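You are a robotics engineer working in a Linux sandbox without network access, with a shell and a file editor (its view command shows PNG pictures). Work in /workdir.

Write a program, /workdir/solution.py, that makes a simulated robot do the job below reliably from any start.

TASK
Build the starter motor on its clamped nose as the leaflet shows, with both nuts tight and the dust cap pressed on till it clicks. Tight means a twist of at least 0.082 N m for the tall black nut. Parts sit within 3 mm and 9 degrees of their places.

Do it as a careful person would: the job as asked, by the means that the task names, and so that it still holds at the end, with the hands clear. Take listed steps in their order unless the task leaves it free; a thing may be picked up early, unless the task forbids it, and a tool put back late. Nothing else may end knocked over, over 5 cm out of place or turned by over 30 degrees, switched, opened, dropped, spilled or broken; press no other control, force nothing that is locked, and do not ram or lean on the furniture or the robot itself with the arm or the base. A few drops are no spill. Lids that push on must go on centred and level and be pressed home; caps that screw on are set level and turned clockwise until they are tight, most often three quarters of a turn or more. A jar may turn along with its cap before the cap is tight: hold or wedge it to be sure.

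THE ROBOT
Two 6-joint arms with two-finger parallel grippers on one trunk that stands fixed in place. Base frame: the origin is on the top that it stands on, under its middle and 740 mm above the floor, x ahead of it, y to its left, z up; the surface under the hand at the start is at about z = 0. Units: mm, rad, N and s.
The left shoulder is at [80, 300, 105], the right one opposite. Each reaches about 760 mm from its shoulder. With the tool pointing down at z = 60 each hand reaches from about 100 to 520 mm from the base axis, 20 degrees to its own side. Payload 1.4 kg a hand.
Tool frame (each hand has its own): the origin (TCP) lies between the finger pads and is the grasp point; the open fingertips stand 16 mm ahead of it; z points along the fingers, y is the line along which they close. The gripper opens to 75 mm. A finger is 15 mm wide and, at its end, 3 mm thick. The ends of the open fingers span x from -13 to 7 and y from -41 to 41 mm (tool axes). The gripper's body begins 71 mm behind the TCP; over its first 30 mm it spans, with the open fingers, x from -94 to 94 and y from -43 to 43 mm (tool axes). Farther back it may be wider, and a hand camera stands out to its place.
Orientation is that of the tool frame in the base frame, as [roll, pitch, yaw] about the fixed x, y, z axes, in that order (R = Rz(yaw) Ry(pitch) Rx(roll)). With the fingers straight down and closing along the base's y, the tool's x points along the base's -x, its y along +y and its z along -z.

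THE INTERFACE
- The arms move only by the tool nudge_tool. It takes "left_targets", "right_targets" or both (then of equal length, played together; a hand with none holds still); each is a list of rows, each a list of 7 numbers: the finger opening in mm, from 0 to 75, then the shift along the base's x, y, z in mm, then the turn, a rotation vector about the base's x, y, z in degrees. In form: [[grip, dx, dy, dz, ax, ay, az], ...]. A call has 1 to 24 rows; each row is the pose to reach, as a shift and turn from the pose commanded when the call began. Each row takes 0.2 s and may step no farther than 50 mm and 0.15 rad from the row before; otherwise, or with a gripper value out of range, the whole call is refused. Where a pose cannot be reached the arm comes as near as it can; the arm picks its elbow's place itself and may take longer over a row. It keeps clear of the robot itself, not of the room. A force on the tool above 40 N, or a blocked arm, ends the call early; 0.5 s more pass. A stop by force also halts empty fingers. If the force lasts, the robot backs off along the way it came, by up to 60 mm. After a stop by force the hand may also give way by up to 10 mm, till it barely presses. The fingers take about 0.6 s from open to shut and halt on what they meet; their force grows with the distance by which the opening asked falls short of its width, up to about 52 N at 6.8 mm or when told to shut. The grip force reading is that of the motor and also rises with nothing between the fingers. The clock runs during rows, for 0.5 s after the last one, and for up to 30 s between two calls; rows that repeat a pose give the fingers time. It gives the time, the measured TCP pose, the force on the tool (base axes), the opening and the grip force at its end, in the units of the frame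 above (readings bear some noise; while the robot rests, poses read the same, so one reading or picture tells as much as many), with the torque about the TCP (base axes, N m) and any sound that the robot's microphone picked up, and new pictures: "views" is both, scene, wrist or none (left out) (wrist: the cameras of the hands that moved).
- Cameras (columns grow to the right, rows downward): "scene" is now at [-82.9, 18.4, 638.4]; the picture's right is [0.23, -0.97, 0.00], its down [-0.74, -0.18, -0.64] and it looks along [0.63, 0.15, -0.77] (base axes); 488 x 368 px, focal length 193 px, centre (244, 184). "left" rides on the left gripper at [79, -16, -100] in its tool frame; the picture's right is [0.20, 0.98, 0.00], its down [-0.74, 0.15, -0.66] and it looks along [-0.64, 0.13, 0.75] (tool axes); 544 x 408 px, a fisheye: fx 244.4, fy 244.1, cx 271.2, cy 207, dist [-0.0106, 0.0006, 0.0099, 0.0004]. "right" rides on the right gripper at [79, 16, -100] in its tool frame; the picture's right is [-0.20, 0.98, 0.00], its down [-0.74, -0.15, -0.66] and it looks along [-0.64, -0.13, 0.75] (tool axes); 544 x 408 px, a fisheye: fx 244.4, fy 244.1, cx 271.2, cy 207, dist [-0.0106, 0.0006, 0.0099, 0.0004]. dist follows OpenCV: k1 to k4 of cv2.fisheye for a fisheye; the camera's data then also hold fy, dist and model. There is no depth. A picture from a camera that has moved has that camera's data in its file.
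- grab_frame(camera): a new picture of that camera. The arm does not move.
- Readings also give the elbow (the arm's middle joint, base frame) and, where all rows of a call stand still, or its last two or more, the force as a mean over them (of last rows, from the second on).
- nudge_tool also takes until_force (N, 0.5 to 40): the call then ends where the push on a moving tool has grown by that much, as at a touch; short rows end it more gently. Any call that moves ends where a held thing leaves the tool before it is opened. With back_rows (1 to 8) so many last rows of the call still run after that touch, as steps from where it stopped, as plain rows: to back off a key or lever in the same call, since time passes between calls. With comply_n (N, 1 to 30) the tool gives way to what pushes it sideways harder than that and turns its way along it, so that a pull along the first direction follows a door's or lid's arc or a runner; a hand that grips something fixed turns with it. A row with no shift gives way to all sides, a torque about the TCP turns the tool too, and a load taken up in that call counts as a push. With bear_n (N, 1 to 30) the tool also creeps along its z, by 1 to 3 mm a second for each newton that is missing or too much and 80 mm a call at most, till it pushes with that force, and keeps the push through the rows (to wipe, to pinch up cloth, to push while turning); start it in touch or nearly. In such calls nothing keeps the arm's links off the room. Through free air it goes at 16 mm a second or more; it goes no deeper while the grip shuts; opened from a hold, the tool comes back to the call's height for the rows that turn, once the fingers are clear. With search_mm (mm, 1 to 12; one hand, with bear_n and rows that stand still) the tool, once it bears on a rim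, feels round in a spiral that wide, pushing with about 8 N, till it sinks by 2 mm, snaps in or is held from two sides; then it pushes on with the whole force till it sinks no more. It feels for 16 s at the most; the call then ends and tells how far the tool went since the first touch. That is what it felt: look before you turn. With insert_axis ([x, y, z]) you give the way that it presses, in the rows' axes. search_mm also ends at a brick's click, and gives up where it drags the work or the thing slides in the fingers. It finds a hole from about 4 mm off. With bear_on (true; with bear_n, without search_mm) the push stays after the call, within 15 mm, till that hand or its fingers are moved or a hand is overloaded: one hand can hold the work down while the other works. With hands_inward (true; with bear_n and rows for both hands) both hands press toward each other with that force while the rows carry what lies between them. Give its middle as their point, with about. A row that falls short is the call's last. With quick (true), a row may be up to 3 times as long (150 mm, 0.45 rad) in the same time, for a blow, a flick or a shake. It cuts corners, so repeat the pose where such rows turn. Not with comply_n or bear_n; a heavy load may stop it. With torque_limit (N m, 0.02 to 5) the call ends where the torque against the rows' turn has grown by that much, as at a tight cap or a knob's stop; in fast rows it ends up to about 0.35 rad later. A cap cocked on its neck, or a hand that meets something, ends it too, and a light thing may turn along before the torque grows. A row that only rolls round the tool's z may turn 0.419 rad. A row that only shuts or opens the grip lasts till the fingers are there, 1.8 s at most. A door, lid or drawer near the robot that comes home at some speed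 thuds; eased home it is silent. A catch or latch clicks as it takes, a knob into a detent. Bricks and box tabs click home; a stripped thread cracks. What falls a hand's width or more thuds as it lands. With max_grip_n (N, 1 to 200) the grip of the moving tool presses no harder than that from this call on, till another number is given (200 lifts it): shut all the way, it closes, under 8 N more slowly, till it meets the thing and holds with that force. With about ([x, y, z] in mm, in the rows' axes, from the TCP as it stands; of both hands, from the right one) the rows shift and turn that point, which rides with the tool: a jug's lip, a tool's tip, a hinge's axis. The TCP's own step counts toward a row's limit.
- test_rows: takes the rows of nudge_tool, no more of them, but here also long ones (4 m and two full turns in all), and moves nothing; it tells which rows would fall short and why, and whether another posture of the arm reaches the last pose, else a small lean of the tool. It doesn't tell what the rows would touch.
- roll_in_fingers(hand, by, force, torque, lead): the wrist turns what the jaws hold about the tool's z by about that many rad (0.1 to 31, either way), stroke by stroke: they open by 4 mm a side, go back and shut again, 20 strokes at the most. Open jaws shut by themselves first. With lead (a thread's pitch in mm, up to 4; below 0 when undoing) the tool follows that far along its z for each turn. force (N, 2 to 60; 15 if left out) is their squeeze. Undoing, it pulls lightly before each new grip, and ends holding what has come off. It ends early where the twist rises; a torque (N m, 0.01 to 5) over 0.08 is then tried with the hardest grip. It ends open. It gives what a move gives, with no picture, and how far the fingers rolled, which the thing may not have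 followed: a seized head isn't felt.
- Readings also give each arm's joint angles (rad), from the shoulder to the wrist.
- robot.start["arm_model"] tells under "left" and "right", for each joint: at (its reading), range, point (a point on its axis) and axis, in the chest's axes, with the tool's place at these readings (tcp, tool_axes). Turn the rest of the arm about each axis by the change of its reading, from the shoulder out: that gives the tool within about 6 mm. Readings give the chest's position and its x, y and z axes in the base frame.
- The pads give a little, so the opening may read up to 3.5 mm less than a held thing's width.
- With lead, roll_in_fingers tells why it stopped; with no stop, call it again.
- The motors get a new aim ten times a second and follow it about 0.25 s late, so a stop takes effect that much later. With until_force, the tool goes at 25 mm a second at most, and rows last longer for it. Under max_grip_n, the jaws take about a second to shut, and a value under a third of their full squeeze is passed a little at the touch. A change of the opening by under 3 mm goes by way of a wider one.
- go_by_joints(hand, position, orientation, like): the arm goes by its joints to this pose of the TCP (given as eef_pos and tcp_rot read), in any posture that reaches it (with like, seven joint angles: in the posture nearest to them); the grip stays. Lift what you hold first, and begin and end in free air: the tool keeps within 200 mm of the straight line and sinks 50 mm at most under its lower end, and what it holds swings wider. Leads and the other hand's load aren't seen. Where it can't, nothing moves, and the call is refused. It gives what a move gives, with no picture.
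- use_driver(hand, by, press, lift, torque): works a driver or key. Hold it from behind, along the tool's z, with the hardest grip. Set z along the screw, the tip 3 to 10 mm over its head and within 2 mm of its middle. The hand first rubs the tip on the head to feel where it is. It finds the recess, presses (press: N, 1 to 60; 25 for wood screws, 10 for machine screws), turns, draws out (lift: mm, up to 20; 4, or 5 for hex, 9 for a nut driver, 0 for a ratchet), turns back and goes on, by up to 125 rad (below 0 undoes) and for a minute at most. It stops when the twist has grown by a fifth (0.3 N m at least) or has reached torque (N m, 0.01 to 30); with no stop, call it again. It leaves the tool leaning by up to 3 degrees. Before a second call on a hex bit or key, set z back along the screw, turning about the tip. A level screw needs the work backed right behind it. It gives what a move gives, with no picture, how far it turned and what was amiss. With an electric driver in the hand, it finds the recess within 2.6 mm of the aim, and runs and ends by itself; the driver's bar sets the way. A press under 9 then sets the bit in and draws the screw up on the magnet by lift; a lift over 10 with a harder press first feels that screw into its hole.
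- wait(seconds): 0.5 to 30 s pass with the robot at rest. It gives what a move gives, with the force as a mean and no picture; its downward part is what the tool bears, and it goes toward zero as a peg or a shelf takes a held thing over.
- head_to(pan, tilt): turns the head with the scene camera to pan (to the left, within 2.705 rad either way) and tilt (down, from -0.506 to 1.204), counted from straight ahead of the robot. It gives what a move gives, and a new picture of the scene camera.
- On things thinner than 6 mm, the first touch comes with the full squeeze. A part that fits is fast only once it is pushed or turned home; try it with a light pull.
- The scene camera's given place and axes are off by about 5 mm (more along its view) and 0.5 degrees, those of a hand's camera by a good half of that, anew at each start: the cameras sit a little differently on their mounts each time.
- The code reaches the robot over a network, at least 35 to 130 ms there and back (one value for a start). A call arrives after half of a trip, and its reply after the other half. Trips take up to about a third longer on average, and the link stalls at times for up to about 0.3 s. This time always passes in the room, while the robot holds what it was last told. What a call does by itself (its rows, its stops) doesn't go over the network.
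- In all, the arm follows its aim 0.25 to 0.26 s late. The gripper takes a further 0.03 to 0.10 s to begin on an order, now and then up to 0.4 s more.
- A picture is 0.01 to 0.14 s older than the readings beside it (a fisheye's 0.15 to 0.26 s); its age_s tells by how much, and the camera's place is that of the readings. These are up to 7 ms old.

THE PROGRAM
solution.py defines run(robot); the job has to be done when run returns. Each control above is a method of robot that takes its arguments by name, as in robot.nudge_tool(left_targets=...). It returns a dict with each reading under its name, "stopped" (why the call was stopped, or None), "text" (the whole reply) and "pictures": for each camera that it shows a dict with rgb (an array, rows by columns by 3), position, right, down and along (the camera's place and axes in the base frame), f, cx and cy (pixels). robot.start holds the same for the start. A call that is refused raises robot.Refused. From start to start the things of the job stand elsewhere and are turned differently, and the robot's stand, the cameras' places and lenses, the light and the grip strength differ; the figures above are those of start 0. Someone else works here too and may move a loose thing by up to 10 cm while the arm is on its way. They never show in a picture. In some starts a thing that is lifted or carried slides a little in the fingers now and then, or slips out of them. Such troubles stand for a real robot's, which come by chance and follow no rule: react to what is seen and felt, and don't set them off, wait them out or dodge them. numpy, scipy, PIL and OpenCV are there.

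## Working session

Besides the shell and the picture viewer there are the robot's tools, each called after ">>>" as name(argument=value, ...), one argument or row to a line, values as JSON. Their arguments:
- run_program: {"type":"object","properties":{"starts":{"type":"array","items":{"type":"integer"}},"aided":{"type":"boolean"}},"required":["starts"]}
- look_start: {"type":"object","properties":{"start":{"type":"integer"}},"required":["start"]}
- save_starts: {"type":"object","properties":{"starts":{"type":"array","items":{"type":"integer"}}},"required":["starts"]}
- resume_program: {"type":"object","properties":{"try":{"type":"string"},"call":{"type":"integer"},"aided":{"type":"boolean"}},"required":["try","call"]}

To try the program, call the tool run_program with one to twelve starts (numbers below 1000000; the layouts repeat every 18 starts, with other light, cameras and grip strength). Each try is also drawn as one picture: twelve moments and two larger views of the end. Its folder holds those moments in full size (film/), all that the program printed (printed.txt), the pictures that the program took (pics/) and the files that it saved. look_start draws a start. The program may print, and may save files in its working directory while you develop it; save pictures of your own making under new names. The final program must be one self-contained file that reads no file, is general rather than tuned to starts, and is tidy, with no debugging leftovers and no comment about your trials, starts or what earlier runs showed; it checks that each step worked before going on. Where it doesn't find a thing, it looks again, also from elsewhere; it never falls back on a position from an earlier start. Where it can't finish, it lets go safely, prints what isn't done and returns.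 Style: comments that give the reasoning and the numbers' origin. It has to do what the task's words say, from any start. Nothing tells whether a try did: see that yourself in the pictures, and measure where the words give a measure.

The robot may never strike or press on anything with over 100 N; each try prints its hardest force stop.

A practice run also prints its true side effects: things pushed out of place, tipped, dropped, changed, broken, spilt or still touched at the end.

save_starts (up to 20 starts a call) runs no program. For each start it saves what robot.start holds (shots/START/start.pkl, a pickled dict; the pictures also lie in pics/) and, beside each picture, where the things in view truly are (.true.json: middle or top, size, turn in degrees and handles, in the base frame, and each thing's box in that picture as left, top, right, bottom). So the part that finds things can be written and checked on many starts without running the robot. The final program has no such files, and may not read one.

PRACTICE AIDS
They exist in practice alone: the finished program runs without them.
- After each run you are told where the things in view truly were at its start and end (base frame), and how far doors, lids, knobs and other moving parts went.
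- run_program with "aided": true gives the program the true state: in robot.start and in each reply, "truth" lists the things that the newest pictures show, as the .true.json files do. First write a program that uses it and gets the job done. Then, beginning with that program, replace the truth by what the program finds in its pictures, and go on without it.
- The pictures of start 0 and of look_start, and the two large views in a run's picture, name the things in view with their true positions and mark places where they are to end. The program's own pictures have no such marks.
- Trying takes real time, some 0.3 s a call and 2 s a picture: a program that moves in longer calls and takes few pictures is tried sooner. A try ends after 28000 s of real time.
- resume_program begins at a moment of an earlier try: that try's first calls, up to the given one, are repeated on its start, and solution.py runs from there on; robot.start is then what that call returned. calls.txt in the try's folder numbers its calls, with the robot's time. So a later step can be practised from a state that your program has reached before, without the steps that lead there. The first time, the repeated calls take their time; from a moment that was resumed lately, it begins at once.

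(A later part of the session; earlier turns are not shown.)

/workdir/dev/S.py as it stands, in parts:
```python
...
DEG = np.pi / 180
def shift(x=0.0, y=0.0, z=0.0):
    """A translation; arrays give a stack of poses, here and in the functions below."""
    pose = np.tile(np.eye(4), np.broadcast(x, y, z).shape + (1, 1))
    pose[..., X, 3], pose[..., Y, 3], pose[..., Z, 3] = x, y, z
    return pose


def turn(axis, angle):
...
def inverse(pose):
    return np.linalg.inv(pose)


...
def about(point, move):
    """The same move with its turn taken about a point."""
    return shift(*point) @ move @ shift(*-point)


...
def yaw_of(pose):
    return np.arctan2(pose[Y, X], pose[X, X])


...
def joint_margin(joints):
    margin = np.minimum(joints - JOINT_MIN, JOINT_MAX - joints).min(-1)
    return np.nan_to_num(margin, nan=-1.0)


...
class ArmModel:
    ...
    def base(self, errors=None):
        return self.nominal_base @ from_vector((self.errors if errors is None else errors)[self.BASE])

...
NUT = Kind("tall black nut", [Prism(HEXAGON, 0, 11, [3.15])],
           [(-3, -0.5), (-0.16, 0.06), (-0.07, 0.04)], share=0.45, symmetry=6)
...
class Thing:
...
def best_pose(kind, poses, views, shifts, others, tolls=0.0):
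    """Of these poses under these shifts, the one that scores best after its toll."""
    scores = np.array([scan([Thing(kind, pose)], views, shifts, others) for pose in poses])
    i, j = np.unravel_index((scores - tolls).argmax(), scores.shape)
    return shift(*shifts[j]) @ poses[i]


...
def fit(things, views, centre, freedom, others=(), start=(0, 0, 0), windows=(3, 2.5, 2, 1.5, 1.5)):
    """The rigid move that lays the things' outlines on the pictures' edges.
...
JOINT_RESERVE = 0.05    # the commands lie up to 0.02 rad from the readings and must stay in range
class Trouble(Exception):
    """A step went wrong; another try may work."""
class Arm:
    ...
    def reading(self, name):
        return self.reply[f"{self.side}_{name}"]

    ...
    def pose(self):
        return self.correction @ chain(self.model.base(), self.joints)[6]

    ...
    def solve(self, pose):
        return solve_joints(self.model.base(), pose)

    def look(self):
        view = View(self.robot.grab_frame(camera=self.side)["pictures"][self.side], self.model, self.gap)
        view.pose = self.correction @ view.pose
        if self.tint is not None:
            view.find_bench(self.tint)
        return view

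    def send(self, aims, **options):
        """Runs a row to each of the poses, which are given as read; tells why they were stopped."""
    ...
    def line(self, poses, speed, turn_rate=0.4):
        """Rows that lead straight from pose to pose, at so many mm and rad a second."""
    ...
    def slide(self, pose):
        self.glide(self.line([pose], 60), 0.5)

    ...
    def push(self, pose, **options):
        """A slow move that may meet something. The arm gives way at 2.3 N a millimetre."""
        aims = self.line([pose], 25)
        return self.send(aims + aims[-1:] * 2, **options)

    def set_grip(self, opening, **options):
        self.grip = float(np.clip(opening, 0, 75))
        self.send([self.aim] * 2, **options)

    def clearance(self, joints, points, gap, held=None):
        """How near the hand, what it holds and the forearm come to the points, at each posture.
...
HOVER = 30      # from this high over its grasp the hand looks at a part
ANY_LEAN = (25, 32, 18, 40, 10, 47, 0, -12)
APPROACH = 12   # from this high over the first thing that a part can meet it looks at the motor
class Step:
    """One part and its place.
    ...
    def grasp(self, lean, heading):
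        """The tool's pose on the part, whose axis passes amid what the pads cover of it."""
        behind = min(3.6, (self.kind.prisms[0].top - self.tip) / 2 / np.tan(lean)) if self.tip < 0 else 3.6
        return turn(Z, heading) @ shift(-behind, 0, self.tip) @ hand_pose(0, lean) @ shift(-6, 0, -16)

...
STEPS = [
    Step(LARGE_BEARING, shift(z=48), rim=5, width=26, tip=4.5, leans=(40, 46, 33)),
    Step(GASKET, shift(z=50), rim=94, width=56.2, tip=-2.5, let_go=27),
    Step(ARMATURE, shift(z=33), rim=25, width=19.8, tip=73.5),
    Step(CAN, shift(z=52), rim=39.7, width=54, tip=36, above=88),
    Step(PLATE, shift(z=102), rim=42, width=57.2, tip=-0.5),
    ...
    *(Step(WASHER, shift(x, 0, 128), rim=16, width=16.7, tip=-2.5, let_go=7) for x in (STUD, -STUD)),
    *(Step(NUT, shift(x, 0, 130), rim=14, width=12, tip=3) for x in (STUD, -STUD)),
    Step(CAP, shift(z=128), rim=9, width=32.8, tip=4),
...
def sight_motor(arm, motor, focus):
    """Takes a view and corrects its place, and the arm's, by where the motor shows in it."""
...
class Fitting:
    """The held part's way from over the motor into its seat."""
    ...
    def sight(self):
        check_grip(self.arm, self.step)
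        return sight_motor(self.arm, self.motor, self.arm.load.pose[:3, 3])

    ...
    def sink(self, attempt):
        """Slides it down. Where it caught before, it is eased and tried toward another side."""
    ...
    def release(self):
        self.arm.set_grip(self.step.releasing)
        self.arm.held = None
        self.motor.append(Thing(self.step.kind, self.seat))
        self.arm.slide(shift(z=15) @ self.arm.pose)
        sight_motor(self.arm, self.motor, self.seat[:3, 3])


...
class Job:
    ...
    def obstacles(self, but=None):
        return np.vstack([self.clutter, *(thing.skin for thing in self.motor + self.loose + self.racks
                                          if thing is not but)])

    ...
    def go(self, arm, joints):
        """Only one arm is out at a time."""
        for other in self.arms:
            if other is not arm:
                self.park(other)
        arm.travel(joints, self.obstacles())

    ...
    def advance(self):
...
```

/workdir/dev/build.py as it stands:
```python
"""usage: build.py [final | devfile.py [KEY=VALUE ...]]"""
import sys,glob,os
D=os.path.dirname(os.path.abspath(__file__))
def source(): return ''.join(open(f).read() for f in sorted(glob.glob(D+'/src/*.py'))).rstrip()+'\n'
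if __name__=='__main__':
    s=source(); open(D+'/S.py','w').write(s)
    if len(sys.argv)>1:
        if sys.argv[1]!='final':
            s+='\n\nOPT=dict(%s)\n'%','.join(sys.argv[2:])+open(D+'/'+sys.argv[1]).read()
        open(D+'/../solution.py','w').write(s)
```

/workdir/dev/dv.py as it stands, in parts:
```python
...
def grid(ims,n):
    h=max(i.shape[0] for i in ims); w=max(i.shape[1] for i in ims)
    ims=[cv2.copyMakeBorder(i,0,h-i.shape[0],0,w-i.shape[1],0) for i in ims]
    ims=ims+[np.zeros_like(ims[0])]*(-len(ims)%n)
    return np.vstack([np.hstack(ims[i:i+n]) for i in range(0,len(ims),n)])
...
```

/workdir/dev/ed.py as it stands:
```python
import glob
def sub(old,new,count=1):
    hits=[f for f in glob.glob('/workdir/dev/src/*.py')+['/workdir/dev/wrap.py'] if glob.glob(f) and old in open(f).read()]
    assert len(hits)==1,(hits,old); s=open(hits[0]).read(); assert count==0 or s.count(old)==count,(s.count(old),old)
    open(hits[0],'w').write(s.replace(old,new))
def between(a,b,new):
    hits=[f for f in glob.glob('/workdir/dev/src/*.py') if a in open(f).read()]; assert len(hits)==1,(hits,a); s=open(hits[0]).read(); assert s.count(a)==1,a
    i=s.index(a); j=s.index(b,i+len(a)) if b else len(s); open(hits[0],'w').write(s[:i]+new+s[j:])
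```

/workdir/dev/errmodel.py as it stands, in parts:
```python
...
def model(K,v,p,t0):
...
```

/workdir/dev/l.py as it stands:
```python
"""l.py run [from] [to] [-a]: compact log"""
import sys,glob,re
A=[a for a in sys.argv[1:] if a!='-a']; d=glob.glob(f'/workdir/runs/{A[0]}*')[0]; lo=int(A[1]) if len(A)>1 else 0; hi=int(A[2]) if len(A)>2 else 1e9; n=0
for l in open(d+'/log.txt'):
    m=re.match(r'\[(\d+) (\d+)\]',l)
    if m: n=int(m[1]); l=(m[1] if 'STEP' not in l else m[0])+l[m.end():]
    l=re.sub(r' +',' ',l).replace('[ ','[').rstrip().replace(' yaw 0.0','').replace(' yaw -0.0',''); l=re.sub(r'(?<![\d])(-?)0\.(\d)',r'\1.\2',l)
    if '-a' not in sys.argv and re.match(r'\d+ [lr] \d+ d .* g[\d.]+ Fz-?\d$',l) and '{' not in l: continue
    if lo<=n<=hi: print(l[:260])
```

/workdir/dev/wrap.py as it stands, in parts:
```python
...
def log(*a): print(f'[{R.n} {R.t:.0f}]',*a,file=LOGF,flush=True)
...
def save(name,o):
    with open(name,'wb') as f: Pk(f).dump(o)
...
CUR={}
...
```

>>> resume_program(
  try="018_start0",
  call=433,
  aided=true,
)

```text
start 0: the program ran to its end; ended at 611 s after 26 calls; force stops 0; side effects: none; picture: runs/020_start0/film.png
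truly, at the start (base frame, mm): large black bearing middle [139.0, 47.0, 5.0], turned 107.0 degrees; green starter gasket middle [299.0, 285.0, 12.0], turned -53.0 degrees; starter armature middle [449.0, 260.0, 54.0], turned -116.0 degrees; black magnet can middle [179.0, 196.0, 25.0], turned -141.0 degrees; brown brush plate middle [285.0, 155.0, 5.0], turned -111.0 degrees; carbon brush middle [530.0, -155.0, 8.0], turned -92.0 degrees; carbon brush middle [506.0, -309.0, 8.0], turned -94.0 degrees; alloy end cover middle [383.0, -115.0, 14.0], turned 37.0 degrees; small blue bearing middle [459.0, -254.0, 5.0], turned 140.0 degrees; steel stud washer middle [258.0, -92.0, 15.0], turned -62.0 degrees; steel stud washer middle [278.0, -131.0, 15.0], turned -62.0 degrees; tall black nut middle [404.0, 111.0, 6.0], turned -113.0 degrees; tall black nut middle [594.0, -311.0, 6.0], turned -128.0 degrees; orange dust cap middle [303.0, -259.0, 7.0], turned -56.0 degrees; armature holder middle [378.0, 185.0, 16.0], turned -90.0 degrees; gasket rest middle [299.0, 285.0, 6.0], turned -53.0 degrees
truly, at the end (base frame, mm): green starter gasket middle [348.0, 30.0, 51.0], turned -89.0 degrees; starter armature middle [348.0, 30.0, 86.0], turned -116.0 degrees; black magnet can middle [349.0, 30.0, 77.0], turned -156.0 degrees; brown brush plate middle [348.0, 30.0, 107.0], turned -90.0 degrees; alloy end cover middle [348.0, 30.0, 119.0], turned 90.0 degrees; small blue bearing middle [348.0, 30.0, 133.0], turned -131.0 degrees; steel stud washer middle [348.0, 66.0, 129.0], turned -14.0 degrees; steel stud washer middle [348.0, -6.0, 129.0], turned -32.0 degrees; tall black nut middle [404.0, 111.0, 6.0], turned -113.0 degrees; tall black nut middle [348.0,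 -6.0, 141.0], turned -164.0 degrees; orange dust cap middle [303.0, -259.0, 7.0], turned -56.0 degrees; pegged washer holder middle [258.0, -92.0, 9.0], turned -62.0 degrees; armature holder middle [378.0, 185.0, 16.0], turned -90.0 degrees; starter leaflet middle [595.0, 100.0, 133.0], turned -89.0 degrees; gasket rest middle [299.0, 285.0, 6.0], turned -53.0 degrees; copper lighting coil middle [263.0, -360.0, 15.0], turned 174.0 degrees
 line 1208, in check_grip
    raise Trouble(f"the {step.kind.name} isn't in the fingers")
<run_path>.Trouble: the tall black nut isn't in the fingers
```

```bash
cd /workdir/dev; python l.py 020 0 999 -a
```

```text
433 plan 15 right cost .8 lean 32
434 l 19 d [-141.4 342.2 115.6] 52 g20.2 Fz-0
435 r 19 d [383.1 39.9 -235.5] 34 g24.2 Fz-1
436 like tall black nut [606.2 -306.5 5.5] [-1.6 1.6 .0] 6 score .51
437 r 4 d [-.4 1.3 -21.0] 6 g24.2 Fz2
438 r 3 d [-.5 -.4 -10.0] 0 g24.2 Fz2
439 r 3 d [-.2 .2 -.4] 0 g24.2 Fz1
440 r 2 d [.0 .0 .0] 0 g11.0 Fz2
441 r 5 d [-.0 .0 29.6] 0 g11.0 Fz-2
442 load [.4 .5 .1] [-.0 -.0 -.3] s45
443 r 24 d [-235.0 285.5 131.6] 88 g11.0 Fz-1
444 line_up m1.9/42 [-2.6 -1.9 27.9] rot[.3 -.0 15.1]
445 r 3 d [-2.2 1.8 -9.5] 0 g11.0 Fz2
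446 line_up m2.2/46 [-1.5 -1.4 14.8] rot[.4 -.3 15.2]
447 r 3 d [-1.6 1.1 2.0] 0 g11.0 Fz1
448 line_up m.6/44 [.2 -.3 16.7] rot[.5 -.3 14.8]
449 r 4 d [-.2 -.4 -7.5] 0 g11.0 Fz3
450 peck m1.1/44 [.7 .4 11.3] rot[-.0 .1 14.9]
450 peck True
450 saved
451 r 21 d [-2.8 7.8 2.0] 120 {'torque_limit': .12} g11.0 Fz-1
451 None [.02, .03, .06, .02, .03, .06, .02, .03, .06, .02, .03, .06, .02, .03, .06, .02, .03, .06, .02, .03, .06, .02, .03, .06, .02, .03, .06, .02, .03, .06, .02, .03, .06, .02, .03, .06, .02, .03, .06, .02, .03, .06, .02, .03, .06, .02, .03, .06, .02, .03, 
452 <module> m2.1/41 [-1.3 -.0 11.1] rot[-.5 -.6 14.7]
453 r 3 d [2.0 .4 4.0] 0 g11.0 Fz-3
454 <module> m1.0/41 [-.8 1.2 15.3] rot[-.3 -.2 14.5]
455 r 3 d [.6 -.7 -2.0] 0 g11.0 Fz1
456 r 2 d [.0 .0 .0] 0 g22.1 Fz-2
457 r 20 d [3.2 -7.9 -3.7] 120 g22.1 Fz-2
458 run m1.8/44 [-.7 -.9 12.9] rot[-.1 .4 14.5]
459 r 2 d [.0 .0 .0] 0 g1.9 Fz-2
459 Traceback (most recent call last):
 File "solution.py", line 1283, in sight
 check_grip(self.arm, self.step)
 ~~~~~~~~~~^^^^^^^^^^^^^^^^^^^^^
 File "solution.py", line 1208, in check_grip
 raise Trouble(f"the {step.kind.name} isn't in the fingers")
<run_path>.Trouble: the tall black nut isn't in the fingers

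459 END cpu 3
```

```bash
cd /workdir/dev; cat > x.py <<'EOF'
job=JOB; st=CUR['step']=STEPS[15]; arm=job.arms[1]
f=Fitting(arm,st,job.motor); c=f.seat[:3,3]
def hand(h,a): return shift(*c)@shift(z=h)@turn(Z,a*DEG)@inverse(arm.held.pose@turn(Z,round(yaw_of(inverse(arm.held.pose)@turn(Y,np.pi))/(60*DEG))*60*DEG))
def tr(): return [(t['centre'],t['yaw'],t['foot_top_z']) for t in R.truth if 'nut' in t['name'] and t['centre'][2]>100]
arm.push(hand(3,105)); f.sight(); log(tr())
for k in range(12):
    h=f.height
    r=arm.send(arm.line([hand(h-3,a) for a in [105,105,*range(98,-16,-7),-15,-15]],250,.7),torque_limit=0.12); tq=arm.reading('wrist_torque'); f.sight(); log(r,tq,tr())
    if r: log(arm.reply['text'][-300:]); break
    h=f.height
    if k<1: arm.push(hand(h+2,-15)); f.sight(); log(tr())
    arm.push(hand(h,-15))
    arm.set_grip(22)
    arm.send(arm.line([hand(h,a) for a in [*range(-14,106,7),105,105]],250,.7)); v=sight_motor(arm,job.motor,c)
    arm.set_grip(2)
EOF
python build.py wrap.py "resume=('020_start0','N')" "exp='x.py'"
```

```text
(no output)
```

>>> resume_program(
  try="020_start0",
  call=450,
  aided=true,
)

```text
start 0: the program ran to its end; ended at 668 s after 33 calls; force stops 0; side effects: sm nut1 is still touched; picture: runs/021_start0/film.png
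truly, at the start (base frame, mm): large black bearing middle [139.0, 47.0, 5.0], turned 107.0 degrees; green starter gasket middle [299.0, 285.0, 12.0], turned -53.0 degrees; starter armature middle [449.0, 260.0, 54.0], turned -116.0 degrees; black magnet can middle [179.0, 196.0, 25.0], turned -141.0 degrees; brown brush plate middle [285.0, 155.0, 5.0], turned -111.0 degrees; carbon brush middle [530.0, -155.0, 8.0], turned -92.0 degrees; carbon brush middle [506.0, -309.0, 8.0], turned -94.0 degrees; alloy end cover middle [383.0, -115.0, 14.0], turned 37.0 degrees; small blue bearing middle [459.0, -254.0, 5.0], turned 140.0 degrees; steel stud washer middle [258.0, -92.0, 15.0], turned -62.0 degrees; steel stud washer middle [278.0, -131.0, 15.0], turned -62.0 degrees; tall black nut middle [404.0, 111.0, 6.0], turned -113.0 degrees; tall black nut middle [594.0, -311.0, 6.0], turned -128.0 degrees; orange dust cap middle [303.0, -259.0, 7.0], turned -56.0 degrees; armature holder middle [378.0, 185.0, 16.0], turned -90.0 degrees; gasket rest middle [299.0, 285.0, 6.0], turned -53.0 degrees
truly, at the end (base frame, mm): green starter gasket middle [348.0, 30.0, 51.0], turned -89.0 degrees; starter armature middle [348.0, 30.0, 86.0], turned -116.0 degrees; black magnet can middle [349.0, 30.0, 77.0], turned -156.0 degrees; brown brush plate middle [348.0, 30.0, 107.0], turned -90.0 degrees; alloy end cover middle [348.0, 30.0, 119.0], turned 90.0 degrees; small blue bearing middle [348.0, 30.0, 133.0], turned -131.0 degrees; steel stud washer middle [348.0, 66.0, 129.0], turned -14.0 degrees; steel stud washer middle [348.0, -6.0, 129.0], turned -32.0 degrees; tall black nut middle [404.0, 111.0, 6.0], turned -113.0 degrees; tall black nut middle [348.0,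 -6.0, 140.0], turned -164.0 degrees; orange dust cap middle [303.0, -259.0, 7.0], turned -56.0 degrees; pegged washer holder middle [258.0, -92.0, 9.0], turned -62.0 degrees; armature holder middle [378.0, 185.0, 16.0], turned -90.0 degrees; starter leaflet middle [595.0, 100.0, 133.0], turned -89.0 degrees; gasket rest middle [299.0, 285.0, 6.0], turned -53.0 degrees; copper lighting coil middle [263.0, -360.0, 15.0], turned 174.0 degrees
 line 1208, in check_grip
    raise Trouble(f"the {step.kind.name} isn't in the fingers")
<run_path>.Trouble: the tall black nut isn't in the fingers
```

```bash
cd /workdir/dev; python l.py 021 0 999 | cut -c1-200
```

```text
452 <module> m.8/41 [-.5 -.2 6.4] rot[-.2 .5 14.9]
452 [([348.0, -6.0, 141.0], -44.0, [136.0, 147.0])]
453 r 21 d [-3.0 7.9 3.5] 120 {'torque_limit': .12} g11.0 Fz3
454 <module> m2.0/42 [-.3 .0 5.9] rot[-.9 -.4 14.9]
454 None [-.08, .05, .07] [([348.0, -6.0, 141.0], -165.0, [135.0, 147.0])]
456 <module> m1.0/41 [-.5 -.1 5.9] rot[-.3 .3 14.7]
456 [([348.0, -6.0, 141.0], -165.0, [136.0, 147.0])]
460 run m2.0/40 [.3 -2.2 8.8] rot[-.1 .5 14.8]
462 r 21 d [-4.9 7.8 2.4] 120 {'torque_limit': .12} g10.8 Fz-1
463 <module> m1.3/41 [.8 .1 7.9] rot[-.8 -.3 14.8]
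463 None [.05, -.03, .02] [([348.0, -6.0, 141.0], 76.0, [135.0, 146.0])]
467 run m1.3/40 [-.4 -.6 9.6] rot[.1 .3 14.6]
469 r 21 d [-4.4 8.0 1.1] 120 {'torque_limit': .12} g10.8 Fz1
470 <module> m1.1/42 [.6 .1 7.8] rot[-.9 -.1 14.9]
470 None [-.01, -.03, .06] [([348.0, -6.0, 140.0], -44.0, [135.0, 146.0])]
474 run m1.6/41 [-.0 -1.4 10.4] rot[-.3 .4 14.4]
476 r 21 d [-4.7 8.2 2.5] 120 {'torque_limit': .12} g10.8 Fz-1
477 <module> m1.7/40 [.5 -.0 9.4] rot[-.8 -.0 15.0]
477 None [.02, -.01, .05] [([348.0, -6.0, 140.0], -165.0, [134.0, 145.0])]
481 run m1.2/41 [-.8 -.9 11.1] rot[-.2 .3 14.5]
483 r 21 d [-4.2 7.6 3.3] 120 {'torque_limit': .12} g1.4 Fz-1
483 Traceback (most recent call last):
 File "solution.py", line 1283, in sight
 check_grip(self.arm, self.step)
 ~~~~~~~~~~^^^^^^^^^^^^^^^^^^^^^
 File "solution.py", line 1208, in check_grip
 raise Trouble(f"the {step.kind.name} isn't in the fingers")
<run_path>.Trouble: the tall black nut isn't in the fingers

483 END cpu 2
```

```bash
cd /workdir/dev; cat > src/j_nut.py <<'EOF'
# ---------------------------------------------------------------------------------------------
# Running a nut down its stud
# ---------------------------------------------------------------------------------------------
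PITCH = 1.25
STROKE = 120 * DEG      # two flats of the hexagon, and nearly all that the wrist allows
TIGHT = 0.13            # N m; the task asks for 0.082


class Screwing:
    """The tool can't point straight down as high up as the nuts, so the wrist alone can't turn
    them. The leaning hand circles about the stud instead, stroke by stroke."""

    def __init__(self, arm, step, nut, lean, points):
        self.arm, self.step, self.nut = arm, step, nut
        self.grasp = step.grasp(lean * DEG, 0)
        self.stud = nut.pose[:3, 3] - (0, 0, THREAD)
        self.height = THREAD
        away = self.stud - arm.model.base()[:3, 3]
        middle = np.arctan2(away[Y], away[X])
        headings = middle + np.linspace(-STROKE / 2, STROKE / 2, 25)
        joints = arm.solve(self.hand(headings, 8))
        usable = joint_margin(joints) > JOINT_RESERVE
        usable[usable] = arm.clearance(joints[usable], points, step.opening) > 0
        half = abs(headings - middle)[~usable].min(initial=STROKE / 2 + 5 * DEG) - 5 * DEG
        self.first, self.last = middle + half, middle - half

    def hand(self, heading, rise=0.0):
        return shift(*self.stud) @ shift(z=self.height + rise) @ turn(Z, heading) @ self.grasp

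    def circle(self, end, rise, rate, **options):
        start = self.first - (self.first + 0.5 - yaw_of(self.arm.pose @ inverse(self.grasp))) % (2 * np.pi) + 0.5
        headings = np.linspace(start, end, 2 + int(abs(end - start) / (0.19 * rate)))
        aims = self.arm.line(self.hand(headings, rise), 200, rate)
        return self.arm.send(aims + aims[-1:], **options)

    @property
    def on_flats(self):
        """The farthest heading counter-clockwise at which the fingers lie flat on the nut."""
        return self.first + 0.05 - (self.first + 0.05 - yaw_of(self.nut.pose)) % (60 * DEG)

    def sight_nut(self, motor):
        others = [thing for thing in motor if thing is not self.nut]
        view = sight_motor(self.arm, others, self.stud)
        pose = shift(*self.stud) @ turn(Z, yaw_of(self.nut.pose))
        pose = best_pose(NUT, [pose], [view], np.outer(np.arange(-1, THREAD + 2, 0.25), (0, 0, 1)), others)
        self.nut.pose = fit([Thing(NUT, pose)], [view], self.stud, np.diag([0.1, 0.1, 1, 0, 0, 0]), others) @ pose
        return self.nut.pose[Z, 3] - self.stud[Z]

    def stroke(self, motor):
        """Tells whether the twist rose to TIGHT."""
        arm = self.arm
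        self.circle(self.on_flats, 0, 0.7)
        self.seen = self.sight_nut(motor)
        start = self.on_flats
        arm.slide(self.hand(start))
        arm.set_grip(self.step.width - 10)
        if arm.gap < self.step.width - 4.5:
            raise Trouble("the fingers missed the nut")
        stopped = self.circle(self.last, -2, 0.7 if self.height > 1.5 else 0.2, torque_limit=TIGHT)
        self.nut.pose[:3, :3] = turn(Z, yaw_of(arm.pose @ inverse(self.grasp)))[:3, :3]
        self.height = max(0, self.height - PITCH * (start - self.last) / (2 * np.pi))
        if stopped:
            return stopped
        arm.set_grip(self.step.opening)
        return stopped


EOF
python - <<'EOF'
from ed import *
sub("*(Step(NUT, shift(x, 0, 130), rim=14, width=12, tip=3)","*(Step(NUT, shift(x, 0, 130 + THREAD), rim=14 - THREAD, width=12, tip=3)")
sub("ANY_LEAN = (","THREAD = 5.5    # a nut slides down its stud till it is this high over its washer\nANY_LEAN = (")
EOF
cat > x.py <<'EOF'
job=JOB; st=CUR['step']=STEPS[15]; arm=job.arms[1]
f=Fitting(arm,st,job.motor)
def tr(): return [(t['centre'][2],t['yaw'],t['foot_top_z']) for t in R.truth if 'nut' in t['name'] and t['centre'][2]>100]
f.sink(0); f.release(); job.to_do.remove(st); nut=job.motor[-1]; nut.pose=nut.pose@turn(Z,yaw_of(inverse(nut.pose)@arm.pose))
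s=Screwing(arm,st,nut,32,job.obstacles(nut)); log(s.first/DEG,s.last/DEG)
arm.grip=st.opening; job.go(arm,arm.solve(s.hand(s.on_flats,8)))
for k in range(22):
    r=s.stroke(job.motor); log('STROKE',k,'seen %.2f h %.2f'%(s.seen,s.height),r,arm.reading('wrist_torque'),tr())
    if r: break
log(arm.reply['text'][-300:]); save('stateT.pkl',(R.n,job)); log('saved')
arm.look(); log([t for t in R.truth if 'nut' in t['name'] and t['centre'][2]>100])
for k in range(14):
    a=about(arm.aim[:3,3],turn(Z,-3*DEG))@arm.aim; arm.send([a,a,a]); arm.look(); log('MORE','%.1f'%(yaw_of(arm.pose)/DEG),arm.gap,arm.reading('wrist_torque'),tr())
EOF
python build.py wrap.py "resume=('020_start0','N')" "exp='x.py'"
```

```text
(no output)
```

>>> resume_program(
  try="020_start0",
  call=450,
  aided=true,
)

```text
start 0: the program ran to its end; ended at 963 s after 174 calls; force stops 0; side effects: sm nut1 is still touched; picture: runs/022_start0/film.png
truly, at the start (base frame, mm): large black bearing middle [139.0, 47.0, 5.0], turned 107.0 degrees; green starter gasket middle [299.0, 285.0, 12.0], turned -53.0 degrees; starter armature middle [449.0, 260.0, 54.0], turned -116.0 degrees; black magnet can middle [179.0, 196.0, 25.0], turned -141.0 degrees; brown brush plate middle [285.0, 155.0, 5.0], turned -111.0 degrees; carbon brush middle [530.0, -155.0, 8.0], turned -92.0 degrees; carbon brush middle [506.0, -309.0, 8.0], turned -94.0 degrees; alloy end cover middle [383.0, -115.0, 14.0], turned 37.0 degrees; small blue bearing middle [459.0, -254.0, 5.0], turned 140.0 degrees; steel stud washer middle [258.0, -92.0, 15.0], turned -62.0 degrees; steel stud washer middle [278.0, -131.0, 15.0], turned -62.0 degrees; tall black nut middle [404.0, 111.0, 6.0], turned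 -113.0 degrees; tall black nut middle [594.0, -311.0, 6.0], turned -128.0 degrees; orange dust cap middle [303.0, -259.0, 7.0], turned -56.0 degrees; armature holder middle [378.0, 185.0, 16.0], turned -90.0 degrees; gasket rest middle [299.0, 285.0, 6.0], turned -53.0 degrees
truly, at the end (base frame, mm): green starter gasket middle [348.0, 30.0, 51.0], turned -89.0 degrees; starter armature middle [348.0, 30.0, 86.0], turned -115.0 degrees; black magnet can middle [348.0, 31.0, 77.0], turned -155.0 degrees; brown brush plate middle [348.0, 31.0, 108.0], turned -90.0 degrees; alloy end cover middle [348.0, 30.0, 120.0], turned 89.0 degrees; small blue bearing middle [348.0, 30.0, 134.0], turned -121.0 degrees; steel stud washer middle [348.0, 65.0, 133.0], turned -21.0 degrees; steel stud washer middle [349.0, -7.0, 128.0], turned -34.0 degrees; tall black nut middle [404.0, 111.0, 6.0], turned -113.0 degrees; tall black nut middle [348.0, -6.0, 135.0], turned -173.0 degrees; orange dust cap middle [303.0, -259.0, 7.0], turned -56.0 degrees; pegged washer holder middle [258.0, -92.0, 9.0], turned -62.0 degrees; armature holder middle [378.0, 185.0, 16.0], turned -90.0 degrees; starter leaflet middle [595.0, 100.0, 133.0], turned -89.0 degrees; gasket rest middle [299.0, 285.0, 6.0], turned -53.0 degrees; copper lighting coil middle [263.0, -360.0, 15.0], turned 174.0 degrees
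```

```bash
cd /workdir/dev; python l.py 022 0 999 | grep -v "sight_nut\|{'torque_limit': .13} g[0-9.]* Fz-*[0-9]*$" | cut -c1-300
```

```text
451 r 3 d [.3 -.1 -4.0] 0 {'until_force': 9} g11.0 Fz2
453 sink m.6/42 [-.5 -.2 1.0] rot[-.2 .7 14.8]
456 <module> m.9/38
456 104.48302745985772 -15.516972540142266
459 stroke m2.4/36
463 STROKE 0 seen 5.48 h 5.08 None [.0, -.04, -.03] [(141.0, -166.0, [135.0, 146.0])]
465 stroke m.7/36
469 STROKE 1 seen 5.30 h 4.66 None [.0, -.06, .03] [(141.0, 75.0, [135.0, 146.0])]
471 stroke m.9/37
475 STROKE 2 seen 5.14 h 4.24 None [.0, -.05, .03] [(140.0, -45.0, [135.0, 146.0])]
477 stroke m.7/36
481 STROKE 3 seen 5.09 h 3.83 None [-.04, -.01, .04] [(140.0, -165.0, [134.0, 145.0])]
483 stroke m.2/37
487 STROKE 4 seen 4.70 h 3.41 None [.03, .06, .05] [(140.0, 75.0, [134.0, 145.0])]
489 stroke m.3/36
493 STROKE 5 seen 4.44 h 2.99 None [-.03, -.05, .05] [(139.0, -45.0, [134.0, 145.0])]
495 stroke m.8/35
499 STROKE 6 seen 4.22 h 2.57 None [-.04, -.07, .01] [(139.0, -166.0, [133.0, 144.0])]
501 stroke m.8/36
505 STROKE 7 seen 3.95 h 2.15 None [-.02, -.07, .04] [(139.0, 75.0, [133.0, 144.0])]
507 stroke m.6/34
511 STROKE 8 seen 3.35 h 1.73 None [-.04, -.03, .03] [(138.0, -45.0, [133.0, 144.0])]
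513 stroke m.7/35
517 STROKE 9 seen 2.82 h 1.31 None [-.02, -.08, -.01] [(138.0, -165.0, [132.0, 143.0])]
519 stroke m.3/36
525 STROKE 10 seen 2.54 h .89 None [-.02, -.02, .02] [(138.0, 74.0, [132.0, 143.0])]
527 stroke m.8/35
533 STROKE 11 seen 2.42 h .47 None [-.02, -.04, .05] [(137.0, -45.0, [132.0, 143.0])]
535 stroke m.8/36
541 STROKE 12 seen 2.08 h .05 None [-.02, .0, .06] [(137.0, -165.0, [131.0, 142.0])]
543 stroke m.4/36
549 STROKE 13 seen 1.96 h .00 None [.0, -.03, .01] [(137.0, 74.0, [131.0, 142.0])]
551 stroke m.2/36
557 STROKE 14 seen -.18 h .00 None [.0, -.02, .04] [(136.0, -45.0, [131.0, 142.0])]
559 stroke m.1/36
565 STROKE 15 seen 1.06 h .00 None [-.04, -.05, .06] [(136.0, -166.0, [130.0, 141.0])]
567 stroke m.3/35
573 STROKE 16 seen .67 h .00 None [.02, -.06, .05] [(136.0, 74.0, [130.0, 141.0])]
575 stroke m.3/35
581 STROKE 17 seen .31 h .00 None [.01, -.01, -.01] [(135.0, -45.0, [130.0, 141.0])]
583 stroke m.8/36
589 STROKE 18 seen -.13 h .00 None [-.03, -.02, .03] [(135.0, -158.0, [130.0, 141.0])]
591 stroke m.9/31
595 r 59 d [-2.8 9.7 2.1] 122 {'torque_limit': .13} g2.4 Fz-1 stopped in row 5 (right hand): the held thing left the tool; the commanded pose is now the measured one stopped in row 5 (right hand):the held thing left the tool; the commanded pose is now the meas
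595 STROKE 19 seen -1.10 h .00 stopped in row 5 (right hand): the held thing left the tool; the commanded pose is now the measured one [-.01, -.01, -.03] [(135.0, 176.0, [129.0, 141.0])]
595 0]
right joints allow a turn about the tool's z of: [2.094, -1.92]
chest position: [.1, -.0, 105.0]
chest axes: [[1.0, .0, .0], [.0, 1.0, .0], [.0, .0, 1.0]]
head pan, tilt: [.234, .873]
stopped in row 5 (right hand): the held thing left the tool; the commanded pose is now the measured one
595 saved
596 [{'name': 'tall black nut', 'centre': [348.0, -6.0, 135.0], 'size': [12.0, 14.0, 11.0], 'yaw': 176.0, 'tilt': 0, 'foot_top_z': [129.0, 141.0]}]
598 MORE -130.2 2.4 [.0, -.01, .04] [(135.0, 178.0, [129.0, 141.0])]
600 MORE -133.0 2.4 [.01, -.02, .08] [(135.0, 179.0, [129.0, 141.0])]
602 MORE -136.1 2.4 [-.01, .03, .05] [(135.0, 179.0, [129.0, 141.0])]
604 MORE -139.3 2.4 [.04, .02, .03] [(135.0, 180.0, [129.0, 141.0])]
606 MORE -142.4 2.4 [.05, .0, .08] [(135.0, -179.0, [129.0, 141.0])]
608 MORE -145.3 2.4 [.02, .01, .05] [(135.0, -179.0, [129.0, 141.0])]
610 MORE -148.5 2.4 [.07, .02, .07] [(135.0, -179.0, [129.0, 141.0])]
612 MORE -151.4 2.4 [.03, .05, .05] [(135.0, -178.0, [129.0, 141.0])]
614 MORE -154.3 2.4 [.1, -.01, .07] [(135.0, -178.0, [129.0, 141.0])]
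616 MORE -157.6 2.4 [.04, .02, .08] [(135.0, -177.0, [129.0, 141.0])]
618 MORE -160.9 2.4 [.02, .07, .06] [(135.0, -175.0, [129.0, 141.0])]
620 MORE -163.7 2.4 [.06, -.01, .07] [(135.0, -174.0, [130.0, 141.0])]
622 MORE -167.0 2.4 [.01, .01, .03] [(135.0, -173.0, [130.0, 141.0])]
624 MORE -169.9 2.4 [.11, .01, .02] [(135.0, -173.0, [130.0, 141.0])]
624 END cpu 7
```

```bash
cd /workdir/dev; rm -f ../tmp/a.png; python l.py 022 575 595 -a | cut -c1-120; python - <<'EOF'
from dv import *
fs=sorted(glob.glob('../runs/022_start0/pics/*right.png'))
ims=[cv2.resize(cv2.imread(f)[130:290,150:390],None,fx=1.7,fy=1.7,interpolation=cv2.INTER_CUBIC) for f in [fs[i] for i in(-18,-17,-16,-15,-8,-1)]]
cv2.imwrite('../tmp/a.png',grid(ims,3))
EOF
```

```text
575 stroke m.3/35
576 r 3 d [.1 .1 .2] 0 g24.0 Fz-2
577 r 2 d [.0 .0 .0] 0 g11.0 Fz0
580 r 58 d [-2.7 9.6 1.9] 121 {'torque_limit': .13} g11.0 Fz-1
581 r 2 d [.0 .0 .0] 0 g24.0 Fz-0
581 STROKE 17 seen .31 h .00 None [.01, -.01, -.01] [(135.0, -45.0, [130.0, 141.0])]
582 r 18 d [2.7 -9.4 -2.1] 121 g24.0 Fz-4
583 stroke m.8/36
584 r 3 d [.5 -.6 .2] 0 g24.0 Fz-2
585 r 2 d [.0 .0 .0] 0 g11.0 Fz1
588 r 58 d [-2.9 9.1 2.0] 121 {'torque_limit': .13} g11.3 Fz-2
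589 r 2 d [.0 .0 .0] 0 g24.2 Fz2
589 STROKE 18 seen -.13 h .00 None [-.03, -.02, .03] [(135.0, -158.0, [130.0, 141.0])]
590 r 18 d [2.8 -9.5 -2.0] 122 g24.2 Fz-2
591 stroke m.9/31
592 r 3 d [.2 -.5 .7] 0 g24.2 Fz-2
593 r 2 d [.0 .0 .0] 0 g11.3 Fz-0
595 r 59 d [-2.8 9.7 2.1] 122 {'torque_limit': .13} g2.4 Fz-1 stopped in row 5 (right hand): the held thing left the too
595 STROKE 19 seen -1.10 h .00 stopped in row 5 (right hand): the held thing left the tool; the commanded pose is now th
595 0]
right joints allow a turn about the tool's z of: [2.094, -1.92]
chest position: [.1, -.0, 105.0]
chest axes: [[1.0, .0, .0], [.0, 1.0, .0], [.0, .0, 1.0]]
head pan, tilt: [.234, .873]
stopped in row 5 (right hand): the held thing left the tool; the commanded pose is now the measured one
595 saved
```

View /workdir/tmp/a.png

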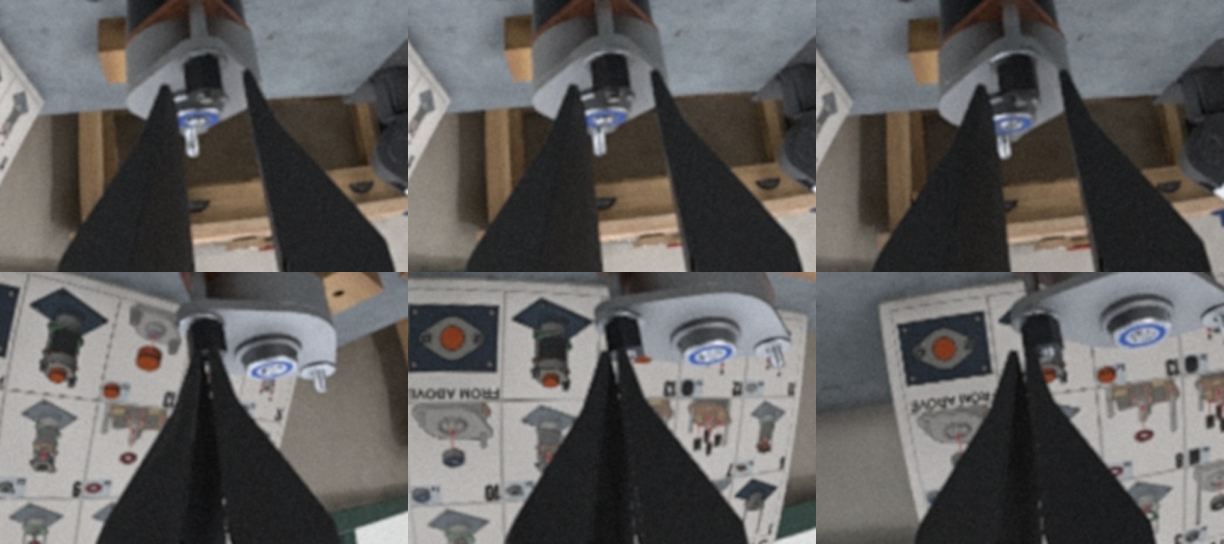

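```bash
cd /workdir/dev; sed -i 's/^PITCH = 1.25/PITCH = 1.0/' src/j_nut.py; cat > x.py <<'EOF'
job=JOB; st=STEPS[15]; arm=job.arms[1]; nut=job.motor[-1]; nut.pose[2,3]=135.5; arm.reply=R.start; arm.aim=arm.read_pose; arm.grip=2
def tr(): return [(t['yaw'],t['foot_top_z']) for t in R.truth if 'nut' in t['name'] and t['centre'][2]>100]+[t['centre'][2] for t in R.truth if 'stud w' in t['name']]
s=Screwing(arm,st,nut,32,job.obstacles(nut)); s.height=0
for a in range(92,-19,-6):
    s.circle(a*DEG,-2,.3); arm.send([arm.aim]*3); arm.look(); log(a,'%.1f'%(yaw_of(arm.pose@inverse(s.grasp))/DEG),arm.gap,arm.reading('wrist_torque'),tr())
log([k for k in arm.reply if 'mean' in k]); log(R.wait(seconds=2)['text'][-900:])
EOF
python build.py wrap.py "resume=('022_start0','T')" "exp='x.py'"
```

```text
(no output)
```

>>> resume_program(
  try="022_start0",
  call=585,
  aided=true,
)

```text
start 0: the program ran to its end; ended at 968 s after 58 calls; force stops 0; side effects: sm nut1 is still touched; picture: runs/023_start0/film.png
truly, at the start (base frame, mm): large black bearing middle [139.0, 47.0, 5.0], turned 107.0 degrees; green starter gasket middle [299.0, 285.0, 12.0], turned -53.0 degrees; starter armature middle [449.0, 260.0, 54.0], turned -116.0 degrees; black magnet can middle [179.0, 196.0, 25.0], turned -141.0 degrees; brown brush plate middle [285.0, 155.0, 5.0], turned -111.0 degrees; carbon brush middle [530.0, -155.0, 8.0], turned -92.0 degrees; carbon brush middle [506.0, -309.0, 8.0], turned -94.0 degrees; alloy end cover middle [383.0, -115.0, 14.0], turned 37.0 degrees; small blue bearing middle [459.0, -254.0, 5.0], turned 140.0 degrees; steel stud washer middle [258.0, -92.0, 15.0], turned -62.0 degrees; steel stud washer middle [278.0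, -131.0, 15.0], turned -62.0 degrees; tall black nut middle [404.0, 111.0, 6.0], turned -113.0 degrees; tall black nut middle [594.0, -311.0, 6.0], turned -128.0 degrees; orange dust cap middle [303.0, -259.0, 7.0], turned -56.0 degrees; armature holder middle [378.0, 185.0, 16.0], turned -90.0 degrees; gasket rest middle [299.0, 285.0, 6.0], turned -53.0 degrees
truly, at the end (base frame, mm): green starter gasket middle [348.0, 30.0, 51.0], turned -89.0 degrees; starter armature middle [348.0, 30.0, 86.0], turned -115.0 degrees; black magnet can middle [348.0, 31.0, 77.0], turned -155.0 degrees; brown brush plate middle [348.0, 31.0, 108.0], turned -90.0 degrees; alloy end cover middle [348.0, 30.0, 120.0], turned 90.0 degrees; small blue bearing middle [348.0, 29.0, 135.0], turned -130.0 degrees; steel stud washer middle [348.0, 65.0, 133.0], turned -14.0 degrees; steel stud washer middle [349.0, -6.0, 128.0], turned -35.0 degrees; tall black nut middle [404.0, 111.0, 6.0], turned -113.0 degrees; tall black nut middle [348.0, -6.0, 135.0], turned -164.0 degrees; orange dust cap middle [303.0, -259.0, 7.0], turned -56.0 degrees; pegged washer holder middle [258.0, -92.0, 9.0], turned -62.0 degrees; armature holder middle [378.0, 185.0, 16.0], turned -90.0 degrees; starter leaflet middle [595.0, 100.0, 133.0], turned -89.0 degrees; gasket rest middle [299.0, 285.0, 6.0], turned -53.0 degrees; copper lighting coil middle [263.0, -360.0, 15.0], turned 174.0 degrees
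```

```bash
cd /workdir/dev; python l.py 023 0 999 | cut -c1-200
```

```text
598 92 93.1 11.0 [.05, .03, .07] [(-57.0, [130.0, 141.0]), 130.0, 129.0]
601 86 87.1 11.0 [-.03, .11, .06] [(-63.0, [130.0, 141.0]), 130.0, 129.0]
604 80 80.9 11.0 [.01, .01, .09] [(-70.0, [130.0, 141.0]), 130.0, 129.0]
607 74 75.0 11.0 [-.02, -.02, .09] [(-76.0, [130.0, 141.0]), 130.0, 129.0]
610 68 69.3 11.0 [-.02, .02, .1] [(-81.0, [130.0, 141.0]), 130.0, 129.0]
613 62 63.0 11.0 [.13, -.12, .12] [(-88.0, [130.0, 141.0]), 131.0, 129.0]
616 56 57.3 11.0 [.13, -.06, .09] [(-93.0, [130.0, 141.0]), 131.0, 129.0]
619 50 51.4 11.0 [.08, -.06, .08] [(-99.0, [130.0, 141.0]), 131.0, 129.0]
622 44 45.2 11.0 [.0, -.06, .09] [(-105.0, [130.0, 141.0]), 131.0, 128.0]
625 38 39.4 11.0 [-.08, -.01, .11] [(-111.0, [130.0, 141.0]), 132.0, 128.0]
628 32 33.3 11.0 [-.09, -.08, .15] [(-117.0, [130.0, 141.0]), 132.0, 128.0]
631 26 27.2 11.0 [.06, -.04, .19] [(-123.0, [130.0, 141.0]), 132.0, 128.0]
634 20 21.4 11.0 [-.14, .01, .14] [(-129.0, [130.0, 141.0]), 132.0, 128.0]
637 14 15.5 11.0 [-.09, -.02, .19] [(-135.0, [130.0, 141.0]), 132.0, 128.0]
640 8 9.1 11.0 [-.1, .05, .11] [(-141.0, [130.0, 141.0]), 132.0, 128.0]
643 2 3.0 11.0 [-.09, .0, .13] [(-147.0, [130.0, 141.0]), 133.0, 128.0]
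646 -4 -2.7 11.0 [-.05, .05, .18] [(-152.0, [130.0, 141.0]), 133.0, 128.0]
649 -10 -8.6 11.0 [-.08, .13, .19] [(-158.0, [130.0, 141.0]), 133.0, 128.0]
652 -16 -14.3 11.0 [-.03, .02, .23] [(-164.0, [130.0, 141.0]), 133.0, 128.0]
652 ['left_mean force', 'right_mean force']
653 t: 967.5
left_eef_pos: [210.0, 346.1, 279.4]
left_tcp_rot: [-3.138, .798, -2.824]
left_wrist_force: [-1.1, .7, -.6]
left_mean force: [-.08, -.21, -.02]
left_wrist_torque: [.03, -.01, .02]
left_finger_gap: 20.2
left_grasp_force: .1
left_joint angles: [-.281, -.75, .0, 1.763, 1.333, 1.595, .026]
left_elbow: [-93.9, 255.9, 298.1]
right_eef_pos: [350.5, -11.9, 152.3]
right_tcp_rot: [-3.133, .579, 2.842]
right_wrist_force: [-1.4, -3.1, -.4]
right_mean force: [-.73, -3.18, -.96]
right_wrist_torque: [.02, .02, .21]
right_finger_gap: 11.0
right_grasp_force: 47.2
right_joint angles: [.908, .4, .0, 1.253, 1.269, 2.112, 1.15]
right_elbow: [136.0, -203.1, 348.0]
chest position: [.1, -.0, 105.0]
chest axes: [[1.0, .0, .0], [.0, 1.0, .0], [.0, .0, 1.0]]
head pan, tilt: [.234, .873]
653 END cpu 3
```

```bash
cd /workdir/dev; python - <<'EOF'
from ed import *
sub("0.7 if self.height > 1.5 else 0.2, torque_limit=TIGHT)","0.7, torque_limit=TIGHT)")
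sub("THREAD = 5.5 ","THREAD = 5.8 ")
EOF
cat > x.py <<'EOF'
job=JOB; job.to_do=[STEPS[15]]; st=STEPS[15]
for t in job.loose:
    if t.kind is NUT: t.pose=t.pose@turn(Z,30*DEG)
job.advance(); arm=job.arms[1]
def tr(): return [(t['yaw'],t['foot_top_z']) for t in R.truth if 'nut' in t['name'] and t['centre'][2]>100]+[t['centre'][2] for t in R.truth if 'stud w' in t['name']]
nut=job.motor[-1]; nut.pose=nut.pose@turn(Z,yaw_of(inverse(nut.pose)@arm.pose))
s=Screwing(arm,st,nut,32,job.obstacles(nut))
arm.grip=st.opening; job.go(arm,arm.solve(s.hand(s.on_flats,8)))
def tq(): return '%.3f'%np.mean([R.wait(seconds=.5)['right_wrist_torque'][2] for _ in range(5)])
for k in range(17): r=s.stroke(job.motor)
log('STROKE',k,'seen %.2f h %.2f'%(s.seen,s.height),r,tr()); save('stateT.pkl',(R.n,job))
CUR['step']=None
for k in range(4):
    s.circle(s.on_flats,0,.7); sight_motor(arm,job.motor[:-1],s.stud); arm.slide(s.hand(s.on_flats)); arm.set_grip(0)
    for a in range(84,-19,-20):
        r=s.circle(a*DEG,-1,.3); arm.look(); log('Q',a,'%.1f'%(yaw_of(arm.pose@inverse(s.grasp))/DEG),arm.gap,tq(),tr(),r,arm.reply['text'].split('.873]')[1])
        if r: raise SystemExit
    arm.set_grip(24); arm.look(); log('open',tr())
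EOF
python build.py wrap.py "resume=('018_start0',404)" "exp='x.py'"
```

```text
(no output)
```

>>> resume_program(
  try="018_start0",
  call=404,
  aided=true,
)

```text
start 0: the program ran to its end; ended at 1006 s after 317 calls; force stops 0; side effects: none; picture: runs/024_start0/film.png
truly, at the start (base frame, mm): large black bearing middle [139.0, 47.0, 5.0], turned 107.0 degrees; green starter gasket middle [299.0, 285.0, 12.0], turned -53.0 degrees; starter armature middle [449.0, 260.0, 54.0], turned -116.0 degrees; black magnet can middle [179.0, 196.0, 25.0], turned -141.0 degrees; brown brush plate middle [285.0, 155.0, 5.0], turned -111.0 degrees; carbon brush middle [530.0, -155.0, 8.0], turned -92.0 degrees; carbon brush middle [506.0, -309.0, 8.0], turned -94.0 degrees; alloy end cover middle [383.0, -115.0, 14.0], turned 37.0 degrees; small blue bearing middle [459.0, -254.0, 5.0], turned 140.0 degrees; steel stud washer middle [258.0, -92.0, 15.0], turned -62.0 degrees; steel stud washer middle [278.0, -131.0, 15.0], turned -62.0 degrees; tall black nut middle [404.0, 111.0, 6.0], turned -113.0 degrees; tall black nut middle [594.0, -311.0, 6.0], turned -128.0 degrees; orange dust cap middle [303.0, -259.0, 7.0], turned -56.0 degrees; armature holder middle [378.0, 185.0, 16.0], turned -90.0 degrees; gasket rest middle [299.0, 285.0, 6.0], turned -53.0 degrees
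truly, at the end (base frame, mm): green starter gasket middle [348.0, 30.0, 51.0], turned -89.0 degrees; starter armature middle [348.0, 30.0, 86.0], turned -116.0 degrees; black magnet can middle [349.0, 30.0, 77.0], turned -156.0 degrees; brown brush plate middle [348.0, 30.0, 107.0], turned -90.0 degrees; alloy end cover middle [348.0, 30.0, 119.0], turned 90.0 degrees; small blue bearing middle [348.0, 30.0, 133.0], turned -131.0 degrees; steel stud washer middle [348.0, 66.0, 129.0], turned -14.0 degrees; steel stud washer middle [278.0, -131.0, 15.0], turned -62.0 degrees; tall black nut middle [404.0, 111.0, 6.0], turned -113.0 degrees; tall black nut middle [348.0, -6.0, 134.0], turned -106.0 degrees; orange dust cap middle [303.0, -259.0, 7.0], turned -56.0 degrees; pegged washer holder middle [258.0, -92.0, 9.0], turned -62.0 degrees; armature holder middle [378.0, 185.0, 16.0], turned -90.0 degrees; starter leaflet middle [595.0, 100.0, 133.0], turned -89.0 degrees; gasket rest middle [299.0, 285.0, 6.0], turned -53.0 degrees; copper lighting coil middle [263.0, -360.0, 15.0], turned 174.0 degrees
```

```bash
cd /workdir/dev; python l.py 024 0 999 | grep -v "stroke m\|{'torque_limit': .13} g[0-9.]* Fz-*[0-9]*$" | cut -c1-200
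```

```text
[404 0] STEP 16 tall black nut cpu 1
404 plan 15 right cost .4 lean 25
407 like tall black nut [608.0 -306.3 5.5] [.3 1.8 .0] 7 score .54
415 load [.1 .5 -.1] [-.0 .3 .1] s40
417 line_up m1.0/43 [-1.5 -.3 19.0]
419 line_up m1.2/43 [-.5 -.2 11.5]
421 peck m.7/43 [-.3 -.1 4.4]
423 sink m.7/43 [.5 -.3 -.2]
426 advance m.4/46
529 STROKE 16 seen .61 h .14 None [(15.0, [130.0, 141.0]), 129.0, 15.0]
531 run m.1/39
540 Q 84 84.9 11.0 .076 [(-6.0, [130.0, 141.0]), 129.0, 15.0] None
547 Q 64 65.1 11.0 .054 [(-25.0, [130.0, 141.0]), 129.0, 15.0] None
554 Q 44 44.7 11.0 .056 [(-46.0, [130.0, 141.0]), 129.0, 15.0] None
561 Q 24 25.0 11.0 .084 [(-66.0, [130.0, 141.0]), 129.0, 15.0] None
568 Q 4 4.9 11.0 .070 [(-86.0, [130.0, 141.0]), 129.0, 15.0] None
575 Q -16 -15.5 11.0 .042 [(-106.0, [130.0, 141.0]), 129.0, 15.0] None
577 open [(-106.0, [130.0, 141.0]), 129.0, 15.0]
579 run m.2/38
588 Q 84 84.5 10.8 .054 [(-126.0, [130.0, 141.0]), 129.0, 15.0] None
595 Q 64 64.5 10.8 .042 [(-146.0, [130.0, 141.0]), 129.0, 15.0] None
602 Q 44 44.8 10.8 .066 [(-166.0, [130.0, 141.0]), 129.0, 15.0] None
609 Q 24 24.6 10.8 .064 [(174.0, [130.0, 141.0]), 129.0, 15.0] None
616 Q 4 4.7 10.8 .090 [(154.0, [130.0, 141.0]), 129.0, 15.0] None
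623 Q -16 -15.4 10.8 .068 [(134.0, [130.0, 141.0]), 129.0, 15.0] None
625 open [(134.0, [130.0, 141.0]), 129.0, 15.0]
627 run m.2/39
636 Q 84 84.9 10.8 .074 [(114.0, [129.0, 140.0]), 129.0, 15.0] None
643 Q 64 64.4 10.8 .052 [(94.0, [129.0, 140.0]), 129.0, 15.0] None
650 Q 44 45.0 10.8 .060 [(75.0, [129.0, 140.0]), 129.0, 15.0] None
657 Q 24 24.6 10.8 .082 [(54.0, [129.0, 140.0]), 129.0, 15.0] None
664 Q 4 4.7 10.8 .064 [(34.0, [129.0, 140.0]), 129.0, 15.0] None
671 Q -16 -15.6 10.8 .040 [(14.0, [129.0, 140.0]), 129.0, 15.0] None
673 open [(14.0, [129.0, 140.0]), 129.0, 15.0]
675 run m.4/38
684 Q 84 84.6 10.8 .058 [(-6.0, [129.0, 140.0]), 129.0, 15.0] None
691 Q 64 64.7 10.8 .052 [(-26.0, [129.0, 140.0]), 129.0, 15.0] None
698 Q 44 44.8 10.8 .060 [(-46.0, [129.0, 140.0]), 129.0, 15.0] None
705 Q 24 24.8 10.8 .060 [(-66.0, [129.0, 140.0]), 129.0, 15.0] None
712 Q 4 4.5 10.8 .052 [(-86.0, [129.0, 140.0]), 129.0, 15.0] None
719 Q -16 -15.3 10.8 .040 [(-106.0, [129.0, 140.0]), 129.0, 15.0] None
721 open [(-106.0, [129.0, 140.0]), 129.0, 15.0]
721 END cpu 9
```

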